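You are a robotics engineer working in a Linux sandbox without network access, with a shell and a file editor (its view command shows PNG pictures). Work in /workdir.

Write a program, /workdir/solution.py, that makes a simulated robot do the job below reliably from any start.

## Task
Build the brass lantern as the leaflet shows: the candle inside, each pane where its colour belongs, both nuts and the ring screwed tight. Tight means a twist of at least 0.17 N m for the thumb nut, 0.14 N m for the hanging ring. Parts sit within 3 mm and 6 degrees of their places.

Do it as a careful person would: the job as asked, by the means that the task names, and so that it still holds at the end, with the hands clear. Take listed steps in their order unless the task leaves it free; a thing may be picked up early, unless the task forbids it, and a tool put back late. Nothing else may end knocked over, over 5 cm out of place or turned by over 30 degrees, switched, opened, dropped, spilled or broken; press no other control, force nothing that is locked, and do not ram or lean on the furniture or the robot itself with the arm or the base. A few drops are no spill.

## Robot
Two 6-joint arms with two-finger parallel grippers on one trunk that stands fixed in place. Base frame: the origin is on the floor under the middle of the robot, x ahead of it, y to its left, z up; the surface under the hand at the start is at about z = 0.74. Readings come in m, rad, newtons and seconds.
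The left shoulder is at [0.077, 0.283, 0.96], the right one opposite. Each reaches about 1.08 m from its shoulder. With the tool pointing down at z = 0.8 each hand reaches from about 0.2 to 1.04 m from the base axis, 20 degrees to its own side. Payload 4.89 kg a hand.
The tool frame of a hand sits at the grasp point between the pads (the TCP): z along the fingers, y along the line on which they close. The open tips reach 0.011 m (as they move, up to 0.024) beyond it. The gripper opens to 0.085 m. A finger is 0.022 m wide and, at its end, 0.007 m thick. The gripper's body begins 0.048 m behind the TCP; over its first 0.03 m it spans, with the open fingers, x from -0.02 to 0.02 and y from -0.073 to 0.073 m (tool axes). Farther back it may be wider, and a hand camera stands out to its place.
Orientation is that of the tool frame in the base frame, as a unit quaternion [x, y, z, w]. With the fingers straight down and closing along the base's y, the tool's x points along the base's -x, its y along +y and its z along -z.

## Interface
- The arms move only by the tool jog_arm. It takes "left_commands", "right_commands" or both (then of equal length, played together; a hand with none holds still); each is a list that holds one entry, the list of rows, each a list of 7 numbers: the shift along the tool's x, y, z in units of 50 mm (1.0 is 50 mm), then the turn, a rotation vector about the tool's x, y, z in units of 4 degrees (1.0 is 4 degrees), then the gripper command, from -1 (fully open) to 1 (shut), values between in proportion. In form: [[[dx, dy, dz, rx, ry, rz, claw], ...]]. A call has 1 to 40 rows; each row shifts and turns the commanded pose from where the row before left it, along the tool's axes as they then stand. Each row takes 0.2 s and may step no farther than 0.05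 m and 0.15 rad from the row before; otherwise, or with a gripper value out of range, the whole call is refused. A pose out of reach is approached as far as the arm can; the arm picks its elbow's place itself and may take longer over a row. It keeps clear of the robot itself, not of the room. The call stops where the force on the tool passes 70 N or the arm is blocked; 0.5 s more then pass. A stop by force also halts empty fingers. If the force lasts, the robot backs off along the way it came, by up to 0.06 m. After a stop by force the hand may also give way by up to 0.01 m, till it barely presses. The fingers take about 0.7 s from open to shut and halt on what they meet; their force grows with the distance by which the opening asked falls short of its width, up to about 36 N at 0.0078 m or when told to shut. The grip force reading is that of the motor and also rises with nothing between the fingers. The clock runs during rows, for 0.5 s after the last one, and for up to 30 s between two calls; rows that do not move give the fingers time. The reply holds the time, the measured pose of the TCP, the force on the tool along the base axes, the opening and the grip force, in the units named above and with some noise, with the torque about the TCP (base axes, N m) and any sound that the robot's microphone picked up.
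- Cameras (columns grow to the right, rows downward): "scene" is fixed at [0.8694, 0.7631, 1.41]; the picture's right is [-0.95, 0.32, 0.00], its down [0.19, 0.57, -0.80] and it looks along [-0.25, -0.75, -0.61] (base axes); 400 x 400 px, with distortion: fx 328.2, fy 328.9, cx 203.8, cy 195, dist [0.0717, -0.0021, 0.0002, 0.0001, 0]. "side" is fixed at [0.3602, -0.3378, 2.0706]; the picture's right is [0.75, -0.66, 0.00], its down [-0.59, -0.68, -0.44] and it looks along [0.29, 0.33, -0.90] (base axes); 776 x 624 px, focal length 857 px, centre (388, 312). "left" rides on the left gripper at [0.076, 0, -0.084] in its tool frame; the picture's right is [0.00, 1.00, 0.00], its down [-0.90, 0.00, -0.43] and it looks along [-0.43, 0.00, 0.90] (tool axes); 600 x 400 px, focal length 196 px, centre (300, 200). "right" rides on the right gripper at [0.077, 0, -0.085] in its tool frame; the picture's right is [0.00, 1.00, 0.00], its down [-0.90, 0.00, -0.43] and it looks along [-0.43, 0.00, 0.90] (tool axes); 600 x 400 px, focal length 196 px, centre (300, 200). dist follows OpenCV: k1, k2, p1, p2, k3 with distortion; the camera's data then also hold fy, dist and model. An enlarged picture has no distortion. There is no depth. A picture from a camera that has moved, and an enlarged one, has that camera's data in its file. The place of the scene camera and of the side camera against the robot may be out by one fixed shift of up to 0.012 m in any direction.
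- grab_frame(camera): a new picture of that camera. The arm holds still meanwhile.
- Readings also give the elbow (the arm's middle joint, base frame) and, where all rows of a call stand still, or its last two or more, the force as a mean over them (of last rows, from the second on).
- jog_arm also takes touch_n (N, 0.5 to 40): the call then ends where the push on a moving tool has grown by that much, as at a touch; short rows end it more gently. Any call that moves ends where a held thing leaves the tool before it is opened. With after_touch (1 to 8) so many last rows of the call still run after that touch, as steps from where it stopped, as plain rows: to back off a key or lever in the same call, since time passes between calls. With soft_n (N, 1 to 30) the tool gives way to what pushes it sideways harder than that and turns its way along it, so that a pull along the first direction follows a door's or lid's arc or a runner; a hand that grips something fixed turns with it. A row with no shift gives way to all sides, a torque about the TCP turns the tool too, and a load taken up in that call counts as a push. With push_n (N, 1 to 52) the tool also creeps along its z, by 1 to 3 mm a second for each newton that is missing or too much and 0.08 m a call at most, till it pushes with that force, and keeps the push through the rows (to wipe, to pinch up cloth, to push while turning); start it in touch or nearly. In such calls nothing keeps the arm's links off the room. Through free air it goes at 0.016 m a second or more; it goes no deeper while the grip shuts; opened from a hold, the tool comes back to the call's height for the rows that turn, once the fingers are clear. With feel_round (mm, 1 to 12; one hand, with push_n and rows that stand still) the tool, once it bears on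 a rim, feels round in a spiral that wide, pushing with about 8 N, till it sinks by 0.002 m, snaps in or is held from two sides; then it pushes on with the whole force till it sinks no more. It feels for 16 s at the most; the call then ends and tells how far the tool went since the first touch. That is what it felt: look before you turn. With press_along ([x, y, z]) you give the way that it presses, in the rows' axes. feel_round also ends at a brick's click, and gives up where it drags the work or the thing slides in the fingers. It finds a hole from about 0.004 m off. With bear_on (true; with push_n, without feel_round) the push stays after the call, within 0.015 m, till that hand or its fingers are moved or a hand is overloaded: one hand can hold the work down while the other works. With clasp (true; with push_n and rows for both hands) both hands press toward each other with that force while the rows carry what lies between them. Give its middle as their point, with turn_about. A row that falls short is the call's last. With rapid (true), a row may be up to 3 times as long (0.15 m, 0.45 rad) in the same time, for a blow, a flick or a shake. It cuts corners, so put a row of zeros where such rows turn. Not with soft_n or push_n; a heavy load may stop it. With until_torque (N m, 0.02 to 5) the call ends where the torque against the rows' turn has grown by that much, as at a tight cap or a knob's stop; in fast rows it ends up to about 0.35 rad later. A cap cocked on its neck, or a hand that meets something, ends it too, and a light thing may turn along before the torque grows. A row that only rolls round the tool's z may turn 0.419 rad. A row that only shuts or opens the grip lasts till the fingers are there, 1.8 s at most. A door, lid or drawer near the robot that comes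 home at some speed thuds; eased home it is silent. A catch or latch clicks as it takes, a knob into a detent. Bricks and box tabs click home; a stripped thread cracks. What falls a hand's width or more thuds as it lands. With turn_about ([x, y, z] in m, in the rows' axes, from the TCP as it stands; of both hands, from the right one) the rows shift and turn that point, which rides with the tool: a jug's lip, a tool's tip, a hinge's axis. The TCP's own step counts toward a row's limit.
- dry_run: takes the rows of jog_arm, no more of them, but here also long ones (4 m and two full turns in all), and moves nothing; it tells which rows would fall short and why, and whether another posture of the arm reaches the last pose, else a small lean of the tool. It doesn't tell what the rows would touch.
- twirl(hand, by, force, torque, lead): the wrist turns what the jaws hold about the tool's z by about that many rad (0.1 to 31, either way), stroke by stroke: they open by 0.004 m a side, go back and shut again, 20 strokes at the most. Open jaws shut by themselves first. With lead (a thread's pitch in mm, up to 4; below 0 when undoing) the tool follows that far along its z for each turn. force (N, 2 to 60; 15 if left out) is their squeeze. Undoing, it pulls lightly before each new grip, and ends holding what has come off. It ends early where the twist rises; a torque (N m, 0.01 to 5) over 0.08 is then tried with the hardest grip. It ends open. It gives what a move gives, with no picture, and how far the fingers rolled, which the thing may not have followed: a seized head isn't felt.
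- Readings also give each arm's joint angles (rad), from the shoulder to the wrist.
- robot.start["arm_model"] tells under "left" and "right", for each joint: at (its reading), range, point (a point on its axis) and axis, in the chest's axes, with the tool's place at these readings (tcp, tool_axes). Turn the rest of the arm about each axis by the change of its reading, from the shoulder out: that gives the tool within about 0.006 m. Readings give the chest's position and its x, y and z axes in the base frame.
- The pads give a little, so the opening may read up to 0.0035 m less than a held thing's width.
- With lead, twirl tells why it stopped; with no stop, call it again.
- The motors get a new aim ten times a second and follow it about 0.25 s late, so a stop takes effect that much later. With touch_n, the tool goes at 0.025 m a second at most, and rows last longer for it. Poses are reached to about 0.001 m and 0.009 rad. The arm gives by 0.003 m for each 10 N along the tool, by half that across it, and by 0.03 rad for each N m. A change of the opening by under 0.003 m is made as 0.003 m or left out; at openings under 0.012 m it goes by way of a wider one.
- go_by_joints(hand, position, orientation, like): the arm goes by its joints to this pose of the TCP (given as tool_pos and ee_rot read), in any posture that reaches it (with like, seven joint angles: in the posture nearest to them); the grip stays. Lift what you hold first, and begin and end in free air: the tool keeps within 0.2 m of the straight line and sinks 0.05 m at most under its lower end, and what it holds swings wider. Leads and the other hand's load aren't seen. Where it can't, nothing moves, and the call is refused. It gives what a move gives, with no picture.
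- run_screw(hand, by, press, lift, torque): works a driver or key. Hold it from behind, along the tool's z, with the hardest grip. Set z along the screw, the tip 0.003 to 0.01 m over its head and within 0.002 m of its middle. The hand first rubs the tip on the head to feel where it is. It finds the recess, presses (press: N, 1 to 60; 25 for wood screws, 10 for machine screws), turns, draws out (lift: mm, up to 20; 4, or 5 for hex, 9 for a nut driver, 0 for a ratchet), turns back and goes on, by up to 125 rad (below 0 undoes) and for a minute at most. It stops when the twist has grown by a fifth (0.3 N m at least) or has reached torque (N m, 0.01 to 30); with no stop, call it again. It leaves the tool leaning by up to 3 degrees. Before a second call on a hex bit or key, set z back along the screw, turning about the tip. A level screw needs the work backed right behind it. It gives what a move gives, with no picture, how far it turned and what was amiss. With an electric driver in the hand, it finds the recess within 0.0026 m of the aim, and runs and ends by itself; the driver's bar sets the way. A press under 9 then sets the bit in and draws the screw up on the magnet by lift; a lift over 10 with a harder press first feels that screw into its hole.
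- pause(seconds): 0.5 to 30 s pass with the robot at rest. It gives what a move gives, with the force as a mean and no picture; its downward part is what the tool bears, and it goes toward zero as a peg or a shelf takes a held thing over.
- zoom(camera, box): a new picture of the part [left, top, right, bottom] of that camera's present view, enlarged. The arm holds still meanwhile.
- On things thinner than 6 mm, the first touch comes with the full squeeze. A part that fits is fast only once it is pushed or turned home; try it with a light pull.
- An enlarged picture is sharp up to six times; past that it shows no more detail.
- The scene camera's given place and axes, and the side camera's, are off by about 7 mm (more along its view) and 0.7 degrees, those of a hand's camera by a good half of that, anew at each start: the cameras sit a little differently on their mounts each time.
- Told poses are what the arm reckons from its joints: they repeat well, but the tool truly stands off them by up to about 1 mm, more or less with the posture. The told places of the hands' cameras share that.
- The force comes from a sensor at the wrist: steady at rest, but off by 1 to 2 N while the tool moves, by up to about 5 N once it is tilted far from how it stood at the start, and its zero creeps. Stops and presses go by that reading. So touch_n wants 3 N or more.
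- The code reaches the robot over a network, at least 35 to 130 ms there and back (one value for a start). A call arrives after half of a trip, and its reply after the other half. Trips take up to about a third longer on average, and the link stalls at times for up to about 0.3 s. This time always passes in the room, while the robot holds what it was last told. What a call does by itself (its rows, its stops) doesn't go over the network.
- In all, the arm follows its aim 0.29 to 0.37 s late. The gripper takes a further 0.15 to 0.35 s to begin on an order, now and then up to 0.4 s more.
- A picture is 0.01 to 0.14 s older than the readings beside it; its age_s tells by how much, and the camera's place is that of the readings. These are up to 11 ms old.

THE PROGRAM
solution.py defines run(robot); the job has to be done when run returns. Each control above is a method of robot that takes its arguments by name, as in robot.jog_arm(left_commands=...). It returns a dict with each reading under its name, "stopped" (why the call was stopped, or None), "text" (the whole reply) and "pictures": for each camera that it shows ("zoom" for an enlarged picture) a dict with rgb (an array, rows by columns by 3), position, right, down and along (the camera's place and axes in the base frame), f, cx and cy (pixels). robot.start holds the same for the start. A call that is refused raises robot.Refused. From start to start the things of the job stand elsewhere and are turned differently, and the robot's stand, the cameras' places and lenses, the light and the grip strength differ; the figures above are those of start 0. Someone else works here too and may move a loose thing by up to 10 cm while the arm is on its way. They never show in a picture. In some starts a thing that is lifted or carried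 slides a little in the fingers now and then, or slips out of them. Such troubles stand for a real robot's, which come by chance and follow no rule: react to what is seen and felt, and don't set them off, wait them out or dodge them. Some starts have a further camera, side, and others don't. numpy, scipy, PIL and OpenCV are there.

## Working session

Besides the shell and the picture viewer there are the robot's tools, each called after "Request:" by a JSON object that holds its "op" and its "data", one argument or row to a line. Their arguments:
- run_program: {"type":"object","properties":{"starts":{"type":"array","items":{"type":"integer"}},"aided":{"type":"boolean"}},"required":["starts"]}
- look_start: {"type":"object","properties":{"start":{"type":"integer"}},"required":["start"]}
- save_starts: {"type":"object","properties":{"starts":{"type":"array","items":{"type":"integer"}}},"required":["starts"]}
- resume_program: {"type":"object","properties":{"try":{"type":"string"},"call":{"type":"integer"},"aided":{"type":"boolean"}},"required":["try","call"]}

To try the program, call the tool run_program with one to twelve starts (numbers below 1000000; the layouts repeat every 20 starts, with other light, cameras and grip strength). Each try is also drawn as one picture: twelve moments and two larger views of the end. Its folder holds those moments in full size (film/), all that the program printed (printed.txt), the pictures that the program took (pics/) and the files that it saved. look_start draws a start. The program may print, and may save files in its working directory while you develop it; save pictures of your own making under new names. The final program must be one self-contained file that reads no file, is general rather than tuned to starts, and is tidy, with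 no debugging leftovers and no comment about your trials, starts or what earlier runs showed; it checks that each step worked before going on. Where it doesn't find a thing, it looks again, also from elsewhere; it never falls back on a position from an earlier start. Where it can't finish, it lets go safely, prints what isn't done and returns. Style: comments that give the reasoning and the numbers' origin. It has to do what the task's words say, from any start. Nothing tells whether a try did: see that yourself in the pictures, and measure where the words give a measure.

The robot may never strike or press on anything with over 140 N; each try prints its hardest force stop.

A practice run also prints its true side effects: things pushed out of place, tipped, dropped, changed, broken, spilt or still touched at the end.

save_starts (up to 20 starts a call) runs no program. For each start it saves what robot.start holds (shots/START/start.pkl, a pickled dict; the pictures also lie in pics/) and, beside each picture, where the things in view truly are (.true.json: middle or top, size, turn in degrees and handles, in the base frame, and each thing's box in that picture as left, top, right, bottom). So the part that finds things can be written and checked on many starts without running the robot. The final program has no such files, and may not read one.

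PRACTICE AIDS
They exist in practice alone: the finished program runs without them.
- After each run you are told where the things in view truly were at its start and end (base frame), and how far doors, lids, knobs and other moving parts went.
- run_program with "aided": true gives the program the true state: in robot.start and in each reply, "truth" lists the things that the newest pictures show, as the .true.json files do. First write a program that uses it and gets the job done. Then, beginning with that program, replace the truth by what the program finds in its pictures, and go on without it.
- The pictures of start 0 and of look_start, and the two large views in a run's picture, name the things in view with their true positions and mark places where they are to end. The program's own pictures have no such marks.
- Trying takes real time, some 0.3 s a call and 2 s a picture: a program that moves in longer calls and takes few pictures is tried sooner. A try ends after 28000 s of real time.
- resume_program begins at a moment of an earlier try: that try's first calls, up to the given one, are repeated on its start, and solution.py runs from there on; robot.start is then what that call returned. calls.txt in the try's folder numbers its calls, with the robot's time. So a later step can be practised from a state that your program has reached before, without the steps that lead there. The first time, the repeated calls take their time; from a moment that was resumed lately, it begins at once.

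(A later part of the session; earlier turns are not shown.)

```bash
cd /workdir; for s in 12 13 15 1; do echo "== $s"; grep -E "^(locate|inhand|frame|watch \[)" runs/008_start$s/printed.txt | awk '{ if($1=="locate") printf "\n%s %s |", $2, $NF; else if ($1=="inhand") printf " [%s %s]", $(NF-1), $NF; else printf " %s%s", substr($1,1,1), $NF }'; echo; done; grep -h "jog_arm" runs/008_start1*/printed.txt | grep -oE "w=[0-9.]+ ff=[1-9][0-9]\.[0-9]" | sed 's/ ff.*//' | sort -t= -k2 -n | uniq -c | tr '\n' ' '; grep -hE "^touch" runs/008_start13/printed.txt | cut -c1-90 | tail -12
```

```text
== 12

007_candle 0.94 | f0.9 w0.87 [0.91 0.83] f0.9 w0.89 [0.91 0.82]
013_red 0.87 | f0.9 w0.88 [0.76 0.9] f0.91 w0.88 [0.78 0.88] f0.9 w0.87 [0.73 0.89] f0.91 w0.87 [0.77 0.9]
023_red 0.89 | f0.9 w0.85 [0.75 0.85] f0.92 w0.87 [0.71 0.85] f0.91 w0.84 [0.7 0.84] f0.91 w0.85 [0.7 0.82]
033_green 0.88 | f0.88 w0.82 [0.81 0.94] f0.91 w0.81 [0.77 0.88] f0.9 w0.83 [0.77 0.91] f0.92 w0.85 [0.8 0.93]
043_green 0.94 | f0.9 w0.76 [0.82 0.69] f0.89 w0.78 [0.82 0.73] f0.86 w0.79 [0.82 0.79] f0.9 w0.79 [0.82 0.69]
053_blue 0.9 | f0.88 w0.86 [0.73 0.85] f0.88 w0.84 [0.79 0.81] f0.89 w0.85 [0.7 0.8] f0.86 w0.84 [0.74 0.81]
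063_blue 0.94 | f0.8 w0.83 [0.73 0.73] f0.8 w0.82 [0.72 0.71] f0.82 w0.83 [0.7 0.72] f0.83 w0.83 [0.66 0.69]
073_roof 0.97 | f0.77 w0.89 [0.88 0.76] f0.65 w0.91 [0.9 0.76] f0.68 w0.93 [0.88 0.77] f0.78 w0.9 [0.89 0.69]
083_nut 0.7 | f0.78 w0.94 [0.74 0.53] f0.84 w0.95 [0.79 0.3] f0.86 w0.93 [0.81 0.35] f0.85 w0.94 [0.73 0.38]
== 13

007_candle 0.93 | f0.92 w0.88 [0.9 0.81] f0.91 w0.87 [0.89 0.89]
013_red 0.89 | f0.91 w0.82 [0.71 0.87] f0.91 w0.84 [0.83 0.84] f0.9 w0.81 [0.72 0.87] f0.9 w0.83 [0.77 0.86]
023_red 0.92 |
025_red 0.66 | f0.89 w0.85 [0.77 0.85] f0.89 w0.87 [0.74 0.85] f0.9 w0.85 [0.76 0.87] f0.89 w0.87 [0.75 0.88]
035_green 0.92 | f0.89 w0.8 [0.82 0.91] f0.89 w0.8 [0.83 0.89] f0.87 w0.8 [0.81 0.89] f0.91 w0.8 [0.81 0.89]
045_green 0.92 | f0.9 w0.8 [0.81 0.9] f0.87 w0.82 [0.8 0.89] f0.9 w0.82 [0.8 0.91] f0.9 w0.83 [0.76 0.87]
055_blue 0.87 | f0.86 w0.84 [0.71 0.89] f0.87 w0.78 [0.72 0.89] f0.84 w0.81 [0.76 0.87] f0.85 w0.79 [0.8 0.87]
065_blue 0.93 | f0.82 w0.83 [0.83 0.84] f0.83 w0.81 [0.84 0.86] f0.82 w0.84 [0.85 0.85] f0.83 w0.8 [0.83 0.87]
075_roof 0.98 | f0.7 w0.79 [0.89 0.82] f0.92 w0.81 [0.9 0.78]
081_nut 0.9 | f0.0 w0.89 [0.73 0.22] f0.0 w0.88 [0.77 0.29]
== 15

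007_candle 0.92 | f0.87 w0.85 [0.93 0.85] f0.86 w0.84 [0.92 0.89] f0.85 w0.84 [0.92 0.83] f0.85 w0.85 [0.93 0.8]
017_red 0.86 | f0.91 w0.88 [0.73 0.91] f0.91 w0.89 [0.73 0.92]
023_red 0.94 | f0.89 w0.86 [0.65 0.82] f0.88 w0.86 [0.76 0.74] f0.86 w0.85 [0.77 0.78] f0.86 w0.83 [0.73 0.74]
033_green 0.92 | f0.88 w0.82 [0.77 0.81] f0.9 w0.82 [0.85 0.86] f0.91 w0.83 [0.84 0.86] f0.9 w0.82 [0.82 0.82]
043_green 0.92 | f0.85 w0.88 [0.85 0.8] f0.85 w0.85 [0.83 0.68] f0.84 w0.85 [0.88 0.68] f0.84 w0.88 [0.82 0.66]
053_blue 0.86 | f0.88 w0.87 [0.79 0.79] f0.88 w0.88 [0.78 0.8]
059_blue 0.95 | f0.84 w0.81 [0.78 0.78] f0.84 w0.85 [0.72 0.76] f0.84 w0.84 [0.78 0.72] f0.86 w0.84 [0.77 0.75]
069_roof 0.96 | f0.91 w0.9 [0.91 0.76] f0.81 w0.9 [0.92 0.76]
075_nut 0.9 | f0.87 w0.93 [0.76 0.39] f0.84 w0.94 [0.77 0.61] f0.87 w0.94 [0.81 0.5] f0.86 w0.92 [0.73 0.58]
== 1

007_candle 0.92 | f0.9 w0.82 [0.9 0.82] f0.88 w0.83 [0.94 0.8]
013_red 0.82 | f0.9 w0.8 [0.74 0.81] f0.89 w0.82 [0.82 0.82] f0.9 w0.82 [0.75 0.82] f0.89 w0.81 [0.75 0.77]
023_red 0.87 | f0.88 w0.8 [0.68 0.89] f0.9 w0.81 [0.71 0.9] f0.9 w0.8 [0.75 0.92] f0.91 w0.82 [0.68 0.91]
033_green 0.82 | f0.93 w0.79 [0.81 0.78] f0.92 w0.76 [0.77 0.69] f0.93 w0.76 [0.81 0.8] f0.93 w0.76 [0.76 0.75]
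043_green 0.91 | f0.9 w0.81 [0.81 0.88] f0.87 w0.82 [0.76 0.91] f0.88 w0.84 [0.8 0.89] f0.91 w0.81 [0.73 0.91]
053_blue 0.84 | f0.88 w0.77 [0.76 0.72] f0.89 w0.79 [0.79 0.82] f0.92 w0.77 [0.76 0.86] f0.89 w0.8 [0.78 0.87]
063_blue 0.88 | f0.81 w0.79 [0.72 0.91] f0.83 w0.79 [0.73 0.89] f0.82 w0.83 [0.71 0.89] f0.84 w0.79 [0.71 0.9]
073_roof 0.95 | f0.82 w0.82 [0.88 0.79]
077_nut 0.86 | f0.0 w0.8 [0.7 0.56] f0.0 w0.79 [0.77 0.61] f0.0 w0.83 [0.69 0.61] f0.0 w0.81 [0.73 0.43]
      2 w=0.0      56 w=3.9     121 w=4.0      60 w=4.1       5 w=23.5       6 w=23.6      14 w=23.7       8 w=24.4      22 w=24.8       6 w=33.5      20 w=33.6 touch None
touch False [  0.15   0.41 100.21] [0.2  0.16 0.21]
touch False [-0.54  0.27  7.51] [0.2  0.16 0.21]
touch True [-0.44  0.63  1.51] [0.29 0.09 0.21]
touch None
touch False [-0.25  0.56 99.83] [ 0.08 -0.2  -0.4 ]
touch False [-0.85 -0.12  7.43] [ 0.16 -0.11 -0.24]
touch True [-0.78  0.34  0.92] [ 0.25 -0.18 -0.24]
touch None
touch True [ 0.33 -0.36  0.19] [-0.15  0.07  0.07]
touch None
touch True [-0.98 -0.06  9.06] [ 0.02  0.15 -0.18]
```

```bash
cd /workdir; ls; wc -l src/*.py tools/*.py; cat src/a_geom.py src/b_parts.py
```

```text
pics
runs
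shots
solution.py
src
start0
tools
v
  166 src/a_geom.py
  153 src/b_parts.py
  173 src/c_vision.py
  154 src/d_hand.py
  169 src/e_survey.py
   25 src/x1.py
   26 src/x2.py
   39 src/x3.py
   74 src/x_base.py
  102 src/y1.py
  108 src/y2.py
   13 src/y3.py
   47 src/z_dev.py
   33 tools/ba.py
   35 tools/lib.py
   14 tools/m.py
   13 tools/mont.py
   19 tools/rect.py
   83 tools/shapefit.py
   43 tools/shapes_p.py
   10 tools/summ.py
   11 tools/t1.py
   13 tools/t2.py
   33 tools/t3.py
   24 tools/t4.py
   10 tools/t5.py
 1590 total
import numpy as np
import cv2
from scipy.optimize import least_squares
from scipy.spatial import cKDTree
from scipy.spatial.transform import Rotation

MM = 0.001
UP = np.array([0.0, 0.0, 1.0])


# ---------------------------------------------------------------- poses (4 x 4 matrices)

def pose(p=(0, 0, 0), rotvec=(0, 0, 0)):
    T = np.eye(4)
    T[:3, :3] = cv2.Rodrigues(np.asarray(rotvec, float))[0]
    T[:3, 3] = p
    return T


def flat(x, y, z, yaw=0.0):
    """An upright pose."""
    return pose((x, y, z), (0, 0, yaw))


def inv(T):
    out = np.eye(4)
    out[:3, :3] = T[:3, :3].T
    out[:3, 3] = -T[:3, :3].T @ T[:3, 3]
    return out


def apply(T, points):
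    return np.asarray(points, float) @ T[:3, :3].T + T[:3, 3]


def shifted(T, by):
    """The pose moved along the base axes."""
    return pose(by) @ T


def rotvec(T):
    return Rotation.from_matrix(T[:3, :3]).as_rotvec()


def yaw_of(T):
    return np.arctan2(T[1, 0], T[0, 0])


def wrap(angle, period=2 * np.pi):
    return (angle + period / 2) % period - period / 2


def norm(v):
    return float(np.linalg.norm(v))


def unit(v):
    return v / np.maximum(np.linalg.norm(v, axis=-1, keepdims=True), 1e-12)


# ---------------------------------------------------------------- shapes

class Solid:
    """A convex body between two outlines of equally many corners (given in mm)."""

    def __init__(self, lower, upper, smooth=False, drawn=True):
        n = len(lower)
        self.corners = np.vstack([lower, upper]).astype(float) * MM
        nxt = np.roll(np.arange(n), -1)
        faces = [[i, j, j + n, i + n] for i, j in enumerate(nxt)]
        faces += [list(range(n)), list(range(n, 2 * n))]
        middle = self.corners.mean(0)
        normals = []
        for face in faces:
            v = self.corners[face] - self.corners[face].mean(0)
            normal = unit(np.cross(v, np.roll(v, -1, 0)).sum(0))
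            normals.append(normal * np.sign(normal @ (self.corners[face[0]] - middle)))
        self.normals = np.array(normals)
        self.offsets = np.array([self.corners[f].mean(0) @ m for f, m in zip(faces, normals)])
        # An edge: its two corners, its two faces, and whether it shows only as an outline.
        self.edges = []
        for i, j in enumerate(nxt if drawn else ()):
            self.edges += [(i, j, i, n, 0), (i + n, j + n, i, n + 1, 0), (j, j + n, i, j, smooth)]

    def crossed(self, eye, rays, reach, shrink):
        """Which of the rays from the eye enter the body before `reach` times their length."""
        along = rays @ self.normals.T
        gap = self.offsets - shrink - self.normals @ eye
        t = gap / np.where(np.abs(along) < 1e-12, 1e-12, along)
        enter = np.where(along < 0, t, 0).max(1)
        leave = np.where(along >= 0, t, reach).min(1)
        return enter < np.minimum(leave, reach)


def polygon(radius, n, phase=0.0):
    a = phase + np.arange(n) * 2 * np.pi / n
    return radius * np.c_[np.cos(a), np.sin(a)]


def prism(outline, z0, z1, top=None, **kw):
    top = outline if top is None else top
    return Solid(np.c_[outline, np.full(len(outline), z0)], np.c_[top, np.full(len(top), z1)], **kw)


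def cylinder(radius, z0, z1, at=(0, 0), n=24, top_radius=None):
    return prism(polygon(radius, n) + at, z0, z1, polygon(top_radius or radius, n) + at, smooth=True)


def rectangle(x0, x1, y0, y1):
    return np.array([[x0, y0], [x1, y0], [x1, y1], [x0, y1]], float)


def turned(outline, degrees):
    c, s = np.cos(np.radians(degrees)), np.sin(np.radians(degrees))
    return np.asarray(outline, float) @ np.array([[c, s], [-s, c]])


class Shape:
    """Solids, and closed lines on their faces (holes, borders) as (corners in mm, face normal)."""

    def __init__(self, solids, lines=()):
        self.solids = solids
        rows = [(*s.corners[a], *s.corners[b], *s.normals[f], *s.normals[g], smooth)
                for s in solids for a, b, f, g, smooth in s.edges]
        for corners, normal in lines:
            c = np.asarray(corners, float) * MM
            rows += [(*a, *b, *normal, *normal, 0) for a, b in zip(c, np.roll(c, -1, 0))]
        rows = np.array(rows, float).reshape(-1, 13)
        self.start, self.end, self.face_a, self.face_b = np.split(rows[:, :12], 4, axis=1)
        self.smooth = rows[:, 12] > 0
        self.corners = np.vstack([s.corners for s in solids])
        self.middle = (self.corners.min(0) + self.corners.max(0)) / 2
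        self.radius = np.linalg.norm(self.corners - self.middle, axis=1).max()

    def crossed(self, eye, points, reach=1.0, shrink=0.15 * MM):
        rays = points - eye
        out = np.linalg.norm(np.cross(unit(rays), self.middle - eye), axis=1) < self.radius
        if out.any():
            out[out] = np.any([s.crossed(eye, rays[out], reach, shrink) for s in self.solids], axis=0)
        return out

    def holds(self, points):
        """Which of the points lie within."""
        return np.any([(points @ s.normals.T <= s.offsets).all(-1) for s in self.solids], axis=0)

    def samples(self, eye, spacing):
        """Points on the edges seen from the eye: edge number, share of its length, and whether
        the background lies beside the point."""
        to_eye = eye - self.start
        front_a = (self.face_a * to_eye).sum(1) > 0
        front_b = (self.face_b * to_eye).sum(1) > 0
        outline = front_a != front_b
        length = np.linalg.norm(self.end - self.start, axis=1) * (outline | (front_a & ~self.smooth))
        marks = np.arange(spacing / 2, length.sum(), spacing)
        ends = np.cumsum(length)
        edge = np.searchsorted(ends, marks)
        share = 1 - (ends[edge] - marks) / length[edge]
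        seen = ~self.crossed(eye, self.point(edge, share))
        edge, share = edge[seen], share[seen]
        points = self.point(edge, share)
        outward = unit(np.cross((self.end - self.start)[edge], points - eye))
        outward *= np.where((outward * (self.face_a + self.face_b)[edge]).sum(1) < 0, -1, 1)[:, None]
        return edge, share, outline[edge] & ~self.crossed(eye, points + 0.6 * MM * outward, 10.0, 0.0)

    def point(self, edge, share):
        return self.start[edge] + share[:, None] * (self.end - self.start)[edge]


# ---------------------------------------------------------------- the parts
# Sizes in mm, measured in enlarged pictures. Each origin is the middle of the underside.

TABLE = 0.74
DECK = 24 * MM          # the frame's floor, on which the panes and the candle stand
EAVES = 134 * MM        # the top of the posts and brackets, on which the roof lies
STUD_OUT = 80 * MM      # the two studs stand this far out on the frame's x axis
STUD_TOP = 148 * MM
SLOT_OUT = 50.25 * MM   # the middle of the grooves, from the frame's axis
PANE_HEIGHT = 108 * MM
RACK_FLOOR = 8 * MM
ROOF_KNOB = 74 * MM     # the top of the roof's knob, on which the ring ends
ROOF_TOP = 82 * MM
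EAR = 3.2 * MM          # thickness of the roof's ears, on which the nuts end
HOOP_MIDDLE = 29.15 * MM


def hexagon(apothem):
    return polygon(apothem / np.cos(np.pi / 6), 6)


def circle(radius, z, at=(0, 0), n=16):
    return np.c_[polygon(radius, n) + at, np.full(n, z)]


def frame_shape():
    solids = [prism(hexagon(67.4), 0, 8), prism(hexagon(60.4), 8, 24), cylinder(21, 24, 36)]
    # A post is a core with two lips on either side; the groove between them is 5.3 wide.
    half = turned([[54.8, -24.6], [45.7, -24.6]], 30)
    core = np.vstack([hexagon(54.8)[0], half, (half * [1, -1])[::-1]])
    lips = [turned(rectangle(a, a + 1.9, -24.6, -20.6), 30) for a in (45.7, 52.9)]
    for k in range(0, 360, 60):
        solids += [prism(turned(o, k), 24, 133.6) for o in [core] + lips + [o * [1, -1] for o in lips]]
    for k in (0, 180):
        at = turned([80, 0], k)
        solids += [prism(turned(rectangle(61.5, 88, -6.9, 6.9), k), 130, 134),
                   cylinder(3, 134, 147.2, at, 12), cylinder(3, 147.2, 148, at, 12, 2.2)]
    return Shape(solids, [(circle(19, 36, n=24), UP)])


def roof_shape():
    solids = [prism(hexagon(58.8), 0, 3.2), cylinder(12, 53.4, 74), cylinder(3, 74, 82, n=12)]
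    solids += [prism(turned(rectangle(60, 91, -10.7, 10.7), k), 0, 3.2) for k in (0, 180)]
    dome = [(56.2, 3.2), (50.2, 16.7), (38.1, 34.5), (14, 55.4)]
    solids += [prism(polygon(r0, 6), z0, z1, polygon(r1, 6)) for (r0, z0), (r1, z1) in zip(dome, dome[1:])]
    return Shape(solids, [(circle(3.6, 3.2, (x, 0)), UP) for x in (80, -80)])


def ring_shape():
    """A round boss under a twelve-sided hoop that stands in the xz plane."""
    tube = polygon(3.05, 6)

    def section(k):
        out, a = 15.1 + tube[:, 0], k * np.pi / 6
        return np.c_[out * np.cos(a), tube[:, 1], HOOP_MIDDLE / MM + out * np.sin(a)]

    return Shape([cylinder(13, 0, 9.3)] + [Solid(section(k), section(k + 1)) for k in range(12)],
                 [(circle(3.5, 0), -UP)])


def pane_shape():
    glass = rectangle(-20.5, 20.5, 3.5, 104.5)
    return Shape([prism(rectangle(-24, 24, -2, 2), 0, 108)],
                 [(np.c_[glass[:, 0], np.full(4, 2 * s), glass[:, 1]], (0, s, 0)) for s in (1, -1)])


FRAME = frame_shape()
ROOF = roof_shape()
RING = ring_shape()
PANE = pane_shape()
CANDLE = Shape([cylinder(17, 0, 69.6, n=32)])
NUT = Shape([cylinder(9, 0, 14.3), prism(polygon(12.6, 10), 14.3, 26.5),
             prism(polygon(12.1, 10), 26.5, 30, polygon(5, 10), drawn=False)])
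RACK = Shape([prism(rectangle(-110, 110, -30, 30), 0, 26)])


def lying(middle, height, tilt=90):
    """A part on its side, its x axis level, with this point of its z axis (mm) at this height."""
    return pose((0, 0, height * MM), (np.radians(tilt), 0, 0)) @ pose((0, 0, -middle * MM))


class Kind:
    """A sort of thing. It looks the same every `period` degrees. `rests` lists the ways it can rest
    on the table, each with two heights (mm) at which its outline is telling. `grip` is its width
    between the fingers when upright and how far down the tips go; `side_grip` its width and the
    middle of the pads when it lies, and how far down the tips of a second hand can then go (mm)."""

    def __init__(self, name, shape, period, rests, grip=None, side_grip=None):
        self.name, self.shape, self.rests = name, shape, rests
        self.period = np.radians(period)
        self.grip = grip and np.array(grip) * MM
        self.side_grip = side_grip and np.array(side_grip) * MM

    def turns(self):
        return [flat(0, 0, 0, a) for a in np.arange(0, 2 * np.pi - 1e-6, self.period)]


UPRIGHT = np.eye(4)
frame = Kind("frame", FRAME, 180, [(UPRIGHT, (12, 132))])
rack = Kind("rack", RACK, 180, [(UPRIGHT, (8, 20))])
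roof = Kind("roof", ROOF, 180, [(UPRIGHT, (2, 30))], (24, 58))
candle = Kind("candle", CANDLE, 15, [(UPRIGHT, (12, 58)), (lying(35, 17), (12, 22))], (34, 50), (34, 20, 50))
pane = Kind("pane", PANE, 180, [(lying(54, 2), (1, 3))], (4, 84), (48, 35, 84))
nut = Kind("nut", NUT, 36, [(UPRIGHT, (12, 20)), (lying(15, 12), (8, 16))], (24, 12), (18, 2, 15))
# The ring lies on the rim of its boss and the far side of its hoop.
ring = Kind("ring", RING, 180, [(UPRIGHT, (5, 30)), (lying(24, 8, 105.6), (7, 12))], (5.3, 13), (26, 2, 24))


class Thing:
    def __init__(self, kind, T, colour=None):
        self.kind, self.pose, self.colour = kind, T, colour

    @property
    def middle(self):
        return apply(self.pose, self.kind.shape.middle)

    @property
    def upright(self):
        return self.pose[2, 2] > 0.9


def outlines(things):
    """The things in the form in which the picture routines take what may hide an edge."""
    return [(t.kind.shape, t.pose) for t in things]


# ---------------------------------------------------------------- the gripper, in the tool frame

def fingertip(width):
    """How far the tips stand beyond the TCP: they swing on links of 57 mm."""
    swing = np.arcsin(np.clip((width / MM / 2 - 5.5) / 57.15, -1, 1))
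    return (24 - 57.15 * (1 - np.cos(swing))) * MM


def gripper_shape(width, margin=0.0):
    """Fingers, links and body at this opening, each grown by the margin (mm)."""
    half, tip, m = width / MM / 2, fingertip(width) / MM, margin
    solids = [cylinder(38 + m, -240, -48 + m, n=12),
              prism(rectangle(-60 - m, -30, -25, 25), -130, -70 + m)]
    for side in ([1, 1], [1, -1]):
        def slab(x, y0, y1):
            return rectangle(-x - m, x + m, y0 - m, y1 + m) * side
        knuckle = slab(14, half + 1, half + 32)
        solids += [prism(slab(11, half, half + 13), tip - 37.5, tip + m, slab(11, half, half + 7.5)),
                   prism(knuckle, tip - 52, tip - 36 + m, slab(14, half + 1, half + 16)),
                   prism(slab(14, 20, 60 + 0.3 * half), -78, tip - 52, knuckle),
                   prism(slab(20, 6, 20), -78, tip - 37 + m, slab(20, half + 1, half + 14))]
    return Shape(solids)


CAMERA_BOX = Shape([prism(rectangle(62, 103, -16, 16), -116, -73), prism(rectangle(30, 62, -8, 8), -125, -95)])
```

```bash
cd /workdir; cat src/c_vision.py src/d_hand.py
```

```text
# ---------------------------------------------------------------- pictures

def told_mount(side):
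    """Where a hand camera is said to sit in the tool frame (it looks back at the fingers by 25.47 degrees)."""
    s, c = np.sin(np.radians(25.47)), np.cos(np.radians(25.47))
    T = pose((76.7 * MM, 0, {"left": -85.15, "right": -85.87}[side] * MM))
    T[:3, :3] = [[0, -c, -s], [1, 0, 0], [0, -s, c]]
    return T


class View:
    """A picture of a hand camera, with the pose of the tool that took it."""

    def __init__(self, picture, hand):
        u, _, v = np.linalg.svd(np.array([picture[k] for k in ("right", "down", "along")], float).T)
        told = pose(picture["position"])
        told[:3, :3] = u @ v
        self.tool = told @ inv(told_mount(hand.side))
        self.hand = hand
        self.gripper = gripper_shape(hand.width, 1.0)
        self.f = picture["f"]
        self.centre = np.array([picture["cx"], picture["cy"]]) - 0.5
        self.image = cv2.GaussianBlur(picture["rgb"].astype("f4"), (0, 0), 0.7)
        self.size = np.array(self.image.shape[1::-1])
        self.grains = {}

    @property
    def camera(self):
        return self.tool @ self.hand.mount

    def project(self, points):
        p = apply(inv(self.camera), points)
        return p[..., :2] / np.maximum(p[..., 2:], 1e-3) * self.f + self.centre

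    def shows(self, uv, border=1):
        return ((uv > border) & (uv < self.size - 1 - border)).all(-1)

    def pixel(self, point):
        """The width that one pixel covers at this point."""
        return max(apply(inv(self.camera), point)[2], 0.02) / self.f

    def hidden(self, points, others=()):
        """Which points lie behind the gripper or behind others, given as (shape, pose)."""
        out = np.zeros(len(points), bool)
        for shape, T in [(self.gripper, self.tool), *others]:
            out |= shape.crossed(apply(inv(T), self.camera[:3, 3]), apply(inv(T), points))
        return out

    def edges(self, shape, T, others=(), spacing=6):
        """The edges that should show if the shape stood at T, as points some pixels apart:
        their places in the shape, their normals in the picture, and which lie on the outline."""
        step = max(spacing * self.pixel(apply(T, shape.middle)), 0.5 * MM)
        edge, share, outer = shape.samples(apply(inv(T), self.camera[:3, 3]), step)
        local = shape.point(edge, share)
        uv = self.project(apply(T, local))
        ahead = self.project(apply(T, local + 1e-4 * unit((shape.end - shape.start)[edge])))
        keep = self.shows(uv, 5) & ~self.hidden(apply(T, local), others)
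        return local[keep], (unit(ahead - uv)[:, ::-1] * [1, -1])[keep], outer[keep]

    def grain(self, blur):
        """The direction of the edge at each pixel as a vector of twice its angle: of length near 1
        on a clear edge and 0 on plain ground. Hue counts more than brightness, which shadows change."""
        if blur in self.grains:
            return self.grains[blur]
        log = np.log(self.image + 12)
        tones = np.dstack([log[..., 0] - log[..., 1], log[..., 2] - log[..., 1], 0.6 * log[..., 1]])
        tones = cv2.GaussianBlur(tones, (0, 0), max(0.6 * blur, 0.5))
        gx, gy = (cv2.Sobel(tones, cv2.CV_32F, dx, 1 - dx) / 8 for dx in (1, 0))
        parts = [(gx * gx - gy * gy).sum(2), 2 * (gx * gy).sum(2), (gx * gx + gy * gy).sum(2)]
        parts = cv2.GaussianBlur(np.dstack(parts), (0, 0), max(0.5 * blur, 0.5))
        faint = 0.04 / (1 + 0.6 * blur)
        self.grains[blur] = parts[..., :2] / (parts[..., 2:] + faint ** 2)
        return self.grains[blur]

    def agreement(self, grain, uv, normals):
        """1 where the picture has an edge with this normal at uv, 0 on plain ground, -1 across an edge."""
        at = np.clip(np.rint(uv).astype(int), 0, self.size - 1)
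        doubled = np.c_[normals[:, 0] ** 2 - normals[:, 1] ** 2, 2 * normals[:, 0] * normals[:, 1]]
        return (grain[at[..., 1], at[..., 0]] * doubled).sum(-1) * self.shows(uv)

    def nearest_edges(self, uv, normals, reach):
        """How far along its normal the best edge near each point lies (pixels), and its strength."""
        steps = np.arange(-reach - 1, reach + 1.01, 0.5)
        line = uv[:, None] + steps[:, None] * normals[:, None]
        profile = 0
        for aside in (-1.5, 0, 1.5):
            at = (line + aside * (normals[:, ::-1] * [1, -1])[:, None]).astype("f4")
            profile = profile + cv2.remap(self.image, at[..., 0], at[..., 1], cv2.INTER_CUBIC) / 3
        slope, steps = np.linalg.norm(profile[:, 2:] - profile[:, :-2], axis=2), steps[1:-1]
        before, peak, after = slope[:, :-2], slope[:, 1:-1], slope[:, 2:]
        score = peak * (peak >= before) * (peak >= after) * np.exp(-(steps[1:-1] / reach) ** 2)
        i, k = np.arange(len(uv)), score.argmax(1)
        bend = np.minimum(before - 2 * peak + after, -1e-6)[i, k]
        return steps[k + 1] + 0.25 * (before - after)[i, k] / bend, score[i, k]


def grid(span, step, axes):
    """Shifts on a grid of this half width, along the given directions."""
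    line = np.arange(-int(span / step), int(span / step) + 1) * step
    return np.stack(np.meshgrid(*[line] * len(axes)), -1).reshape(-1, len(axes)) @ np.asarray(axes, float)


def spun(T, shape, degrees):
    """The pose, turned by each of these angles about the vertical through the shape's middle."""
    middle = apply(T, shape.middle)
    return [flat(*middle, np.radians(a)) @ pose(-middle) @ T for a in degrees]


def weights(outer):
    """Edges within the outline are often faint on plain brass, so they count less."""
    return np.where(outer, 1.0, 0.4)


def match(views, shape, guesses, span, axes=np.eye(3)[:2], others=()):
    """The guess, shifted by up to span along the axes, whose edges agree best with the pictures."""
    step = span / 10
    shifts = grid(span, step, axes)
    middle = apply(guesses[0], shape.middle)
    grains = [v.grain(max(1, round(step / v.pixel(middle)))) for v in views]
    best = (-np.inf, guesses[0])
    for T in guesses:
        total, count = np.zeros(len(shifts)), 1e-9
        for view, grain in zip(views, grains):
            local, normals, outer = view.edges(shape, T, others, 8)
            uv = view.project(apply(T, local) + shifts[:, None])
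            total += view.agreement(grain, uv, normals) @ weights(outer)
            count += weights(outer).sum()
        if total.max() / count > best[0]:
            best = (total.max() / count, shifted(T, shifts[total.argmax()]))
    return best[1]


def fit(views, shape, T, slack, pivot=None, others=(), reaches=(7, 4, 3, 2, 2)):
    """Draws the shape's edges onto those of the pictures. slack tells how far (mm, degrees) it may
    shift along and turn about the axes of the pivot, by default the base axes through its middle."""
    pivot = pose(apply(T, shape.middle)) if pivot is None else pivot
    scale = np.maximum(slack, 1e-6) * np.repeat([MM, np.radians(1)], 3)

    def moved(x):
        return pivot @ pose(*np.split(x * scale, 2)) @ inv(pivot) @ T

    x = np.zeros(6)
    for reach in reaches:
        rows = []
        for view in views:
            local, normals, outer = view.edges(shape, moved(x), others)
            if len(local):
                uv = view.project(apply(moved(x), local))
                off, strength = view.nearest_edges(uv, normals, reach)
                slopes = [((view.project(apply(moved(x + 1e-3 * e), local)) - uv) * normals).sum(1) / 1e-3
                          for e in np.eye(6)]
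                rows.append(np.c_[np.transpose(slopes), off, weights(outer) * (strength > 3)])
        if not rows:
            break
        rows = np.vstack(rows)
        J, off, dx = rows[:, :6], rows[:, 6], np.zeros(6)
        for _ in range(10):
            # Neighbouring points share their errors, so each counts as if it were 2 pixels uncertain.
            w = rows[:, 7] / (1 + ((J @ dx - off) / (0.35 * reach)) ** 2) ** 2 / 4
            dx = np.linalg.solve(J.T @ (J * w[:, None]) + np.eye(6), J.T @ (w * off) - x)
        x = x + dx
    return moved(x)


def likeness(views, shape, T, others=()):
    """How well the outline is borne out: about 0.8 for a thing that is there, under 0.3 for none."""
    scores = []
    for view in views:
        local, normals, outer = view.edges(shape, T, others)
        scores += list(view.agreement(view.grain(1), view.project(apply(T, local)), normals)[outer])
    return np.sum(scores) / max(len(scores), 15)


# ---------------------------------------------------------------- the arms

DOWN = pose(rotvec=(0, np.pi, 0))
FULL_OPEN = 0.085
STRETCH = 0.803     # of the 0.817 m that upper arm and forearm span when straight
ROLL = 2.95         # the last joint ends at 3.05 rad
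CRUISE = 1.06       # with the TCP this high, the fingers and what they hold clear the lantern by 4 cm


class Trouble(Exception):
    """A step did not work."""


def hanging(p, yaw=0.0, lean=0.0):
    """The fingers pointing down, leaning about the line on which they close. At yaw 0 the camera
    is on the robot's side."""
    return flat(*p, yaw) @ DOWN @ pose(rotvec=(0, lean, 0))


class Hand:
    def __init__(self, robot, side):
        self.robot, self.side = robot, side
        self.sign = 1 if side == "left" else -1
        self.base = np.array([0.06, 0.42 * self.sign, 0.96])    # where the first two axes meet
        self.mount = told_mount(side)
        self.claw = -1.0
        self.thing = None       # what the fingers hold
        self.held = None        # its pose in the tool frame
        self.note(robot.start)
        self.aim = self.pose    # the commanded pose, from which rows count

    def note(self, reply):
        self.pose = pose(reply[self.side + "_tool_pos"], Rotation.from_quat(reply[self.side + "_ee_rot"]).as_rotvec())
        self.force = np.array(reply[self.side + "_contact_force"])
        self.torque = np.array(reply[self.side + "_torque"])
        self.width = reply[self.side + "_gripper_width"]
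        return reply

    # ---- reach (lengths from the robot's arm model)

    def posture(self, T):
        """For this pose of the tool: the arm's bearing, the span of upper arm and forearm, the last joint."""
        z = T[:3, 2]
        wrist = T[:3, 3] - 0.242 * z - self.base
        bearing = np.arctan2(wrist[1], wrist[0]) + self.sign * np.arcsin(min(0.134 / norm(wrist[:2]), 1))
        across = np.array([-np.sin(bearing), np.cos(bearing), 0])
        outward = unit(np.cross(z, across))
        span = wrist - 0.1 * outward + self.sign * 0.134 * across
        return bearing, norm(span), np.arctan2(-T[:3, 1] @ outward, -T[:3, 0] @ outward)

    def reaches(self, T):
        _, span, roll = self.posture(T)
        return 0.3 < span <= STRETCH and abs(roll) <= ROLL

    def drawn_in(self, T):
        """The pose, brought as much nearer to the shoulder as reach asks."""
        while self.posture(T)[1] > STRETCH:
            T = shifted(T, 0.003 * unit((self.base - T[:3, 3]) * [1, 1, 0]))
        return T

    def way_up(self, T):
        """Poses from T up to cruising height, as straight as reach allows."""
        rise = CRUISE - T[2, 3]
        steps = int(np.ceil(rise / 0.04))
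        return [T] + [self.drawn_in(shifted(T, UP * rise * (i + 1) / steps)) for i in range(steps)]

    # ---- motion

    def between(self, A, B, step, turn=0.14):
        """Poses from A to B. Lean and yaw change evenly, the yaw the way round that the wrist allows."""
        ends = []
        for T in (A, B):
            axis = np.cross(-UP, T[:3, 2])
            lean = unit(axis) * np.arctan2(norm(axis), -T[2, 2])
            bearing = self.posture(T)[0]
            yaw = bearing + wrap(yaw_of(pose(rotvec=-lean) @ T @ DOWN) - bearing)
            ends.append(np.r_[T[:3, 3], lean, yaw])
        change = ends[1] - ends[0]
        n = int(np.ceil(max(norm(change[:3]) / step, (norm(change[3:6]) + abs(change[6])) / turn, 1e-6)))
        states = [ends[0] + change * (i + 1) / n for i in range(n)]
        return [pose(s[:3], s[3:6]) @ flat(0, 0, 0, s[6]) @ DOWN for s in states]

    def play(self, poses, **options):
        """Runs through the poses, one a row. Tells why it stopped, or None."""
        for first in range(0, len(poses), 40):
            rows = []
            for T in poses[first:first + 40]:
                step = inv(self.aim) @ T
                rows.append([*map(float, step[:3, 3] / 0.05), *map(float, np.degrees(rotvec(step)) / 4), self.claw])
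                self.aim = T
            reply = self.note(self.robot.jog_arm(**{self.side + "_commands": [rows]}, **options))
            stopped = reply["stopped"] or ("out of reach" if "short by" in reply["text"] else None)
            if stopped or "push_n" in options or "soft_n" in options:
                self.aim = self.pose
            if stopped:
                return stopped
        return None

    def move(self, *goals, step=0.048, rest=2, **options):
        """Goes through the goals and rests for some rows, since the arm follows its aim late."""
        poses = [self.aim]
        for goal in goals:
            poses += self.between(poses[-1], goal, step)
        return self.play(poses[1:] + poses[-1:] * rest, **options)

    def go(self, *goals, **options):
        """A move through free air, which must not be stopped."""
        stopped = self.move(*goals, **options)
        if stopped:
            raise Trouble(f"the {self.side} hand was stopped: {stopped}")

    def travel(self, goal):
        """Up to cruising height, across, and down to the goal."""
        self.go(*self.way_up(self.aim)[1:], *self.way_up(goal)[::-1])

    def lower(self, depth, step=0.002, touch=4.0):
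        """Feels its way straight down. Tells whether it touched anything."""
        return self.move(shifted(self.aim, -depth * UP), step=step, rest=0, touch_n=touch) is not None

    def park(self):
        """Out of the other arm's way, over the near edge of the table."""
        place = hanging((0.45, 0.52 * self.sign, CRUISE))
        if norm((place - self.aim)[:3, 3]) > 0.02:
            self.travel(place)

    def open(self, width):
        self.claw = float(np.clip(1 - 2 * width / FULL_OPEN, -1, 1))
        self.play([self.aim])

    def shut(self):
        self.open(0.0)

    # ---- the hand's camera

    def look(self, points=None):
        """A picture, enlarged so that these points just fit in (it is sharp up to six times)."""
        if points is None:
            picture = self.robot.grab_frame(camera=self.side)["pictures"][self.side]
        else:
            p = apply(inv(self.aim @ self.mount), points)
            uv = 196 * p[:, :2] / np.maximum(p[:, 2:], 0.02) + [300, 200]
            low, high = uv.min(0) - 8, uv.max(0) + 8
            half = np.clip(np.ceil(((high - low) / [6, 4]).max()), 17, 100) * np.array([3, 2])
            middle = np.clip(np.rint((low + high) / 2), half, [600, 400] - half)
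            box = [int(c) for c in (*(middle - half), *(middle + half))]
            picture = self.robot.zoom(camera=self.side, box=box)["pictures"]["zoom"]
        view = View(picture, self)
        # The picture tells the tool's pose more finely than the joint readings. The arm ends each move
        # some 0.4 mm off its aim, now this way, now that, so half of the difference is taken as lasting.
        off = inv(self.aim) @ view.tool
        self.aim = self.aim @ pose(off[:3, 3] / 2, rotvec(off) / 2)
        return view
```

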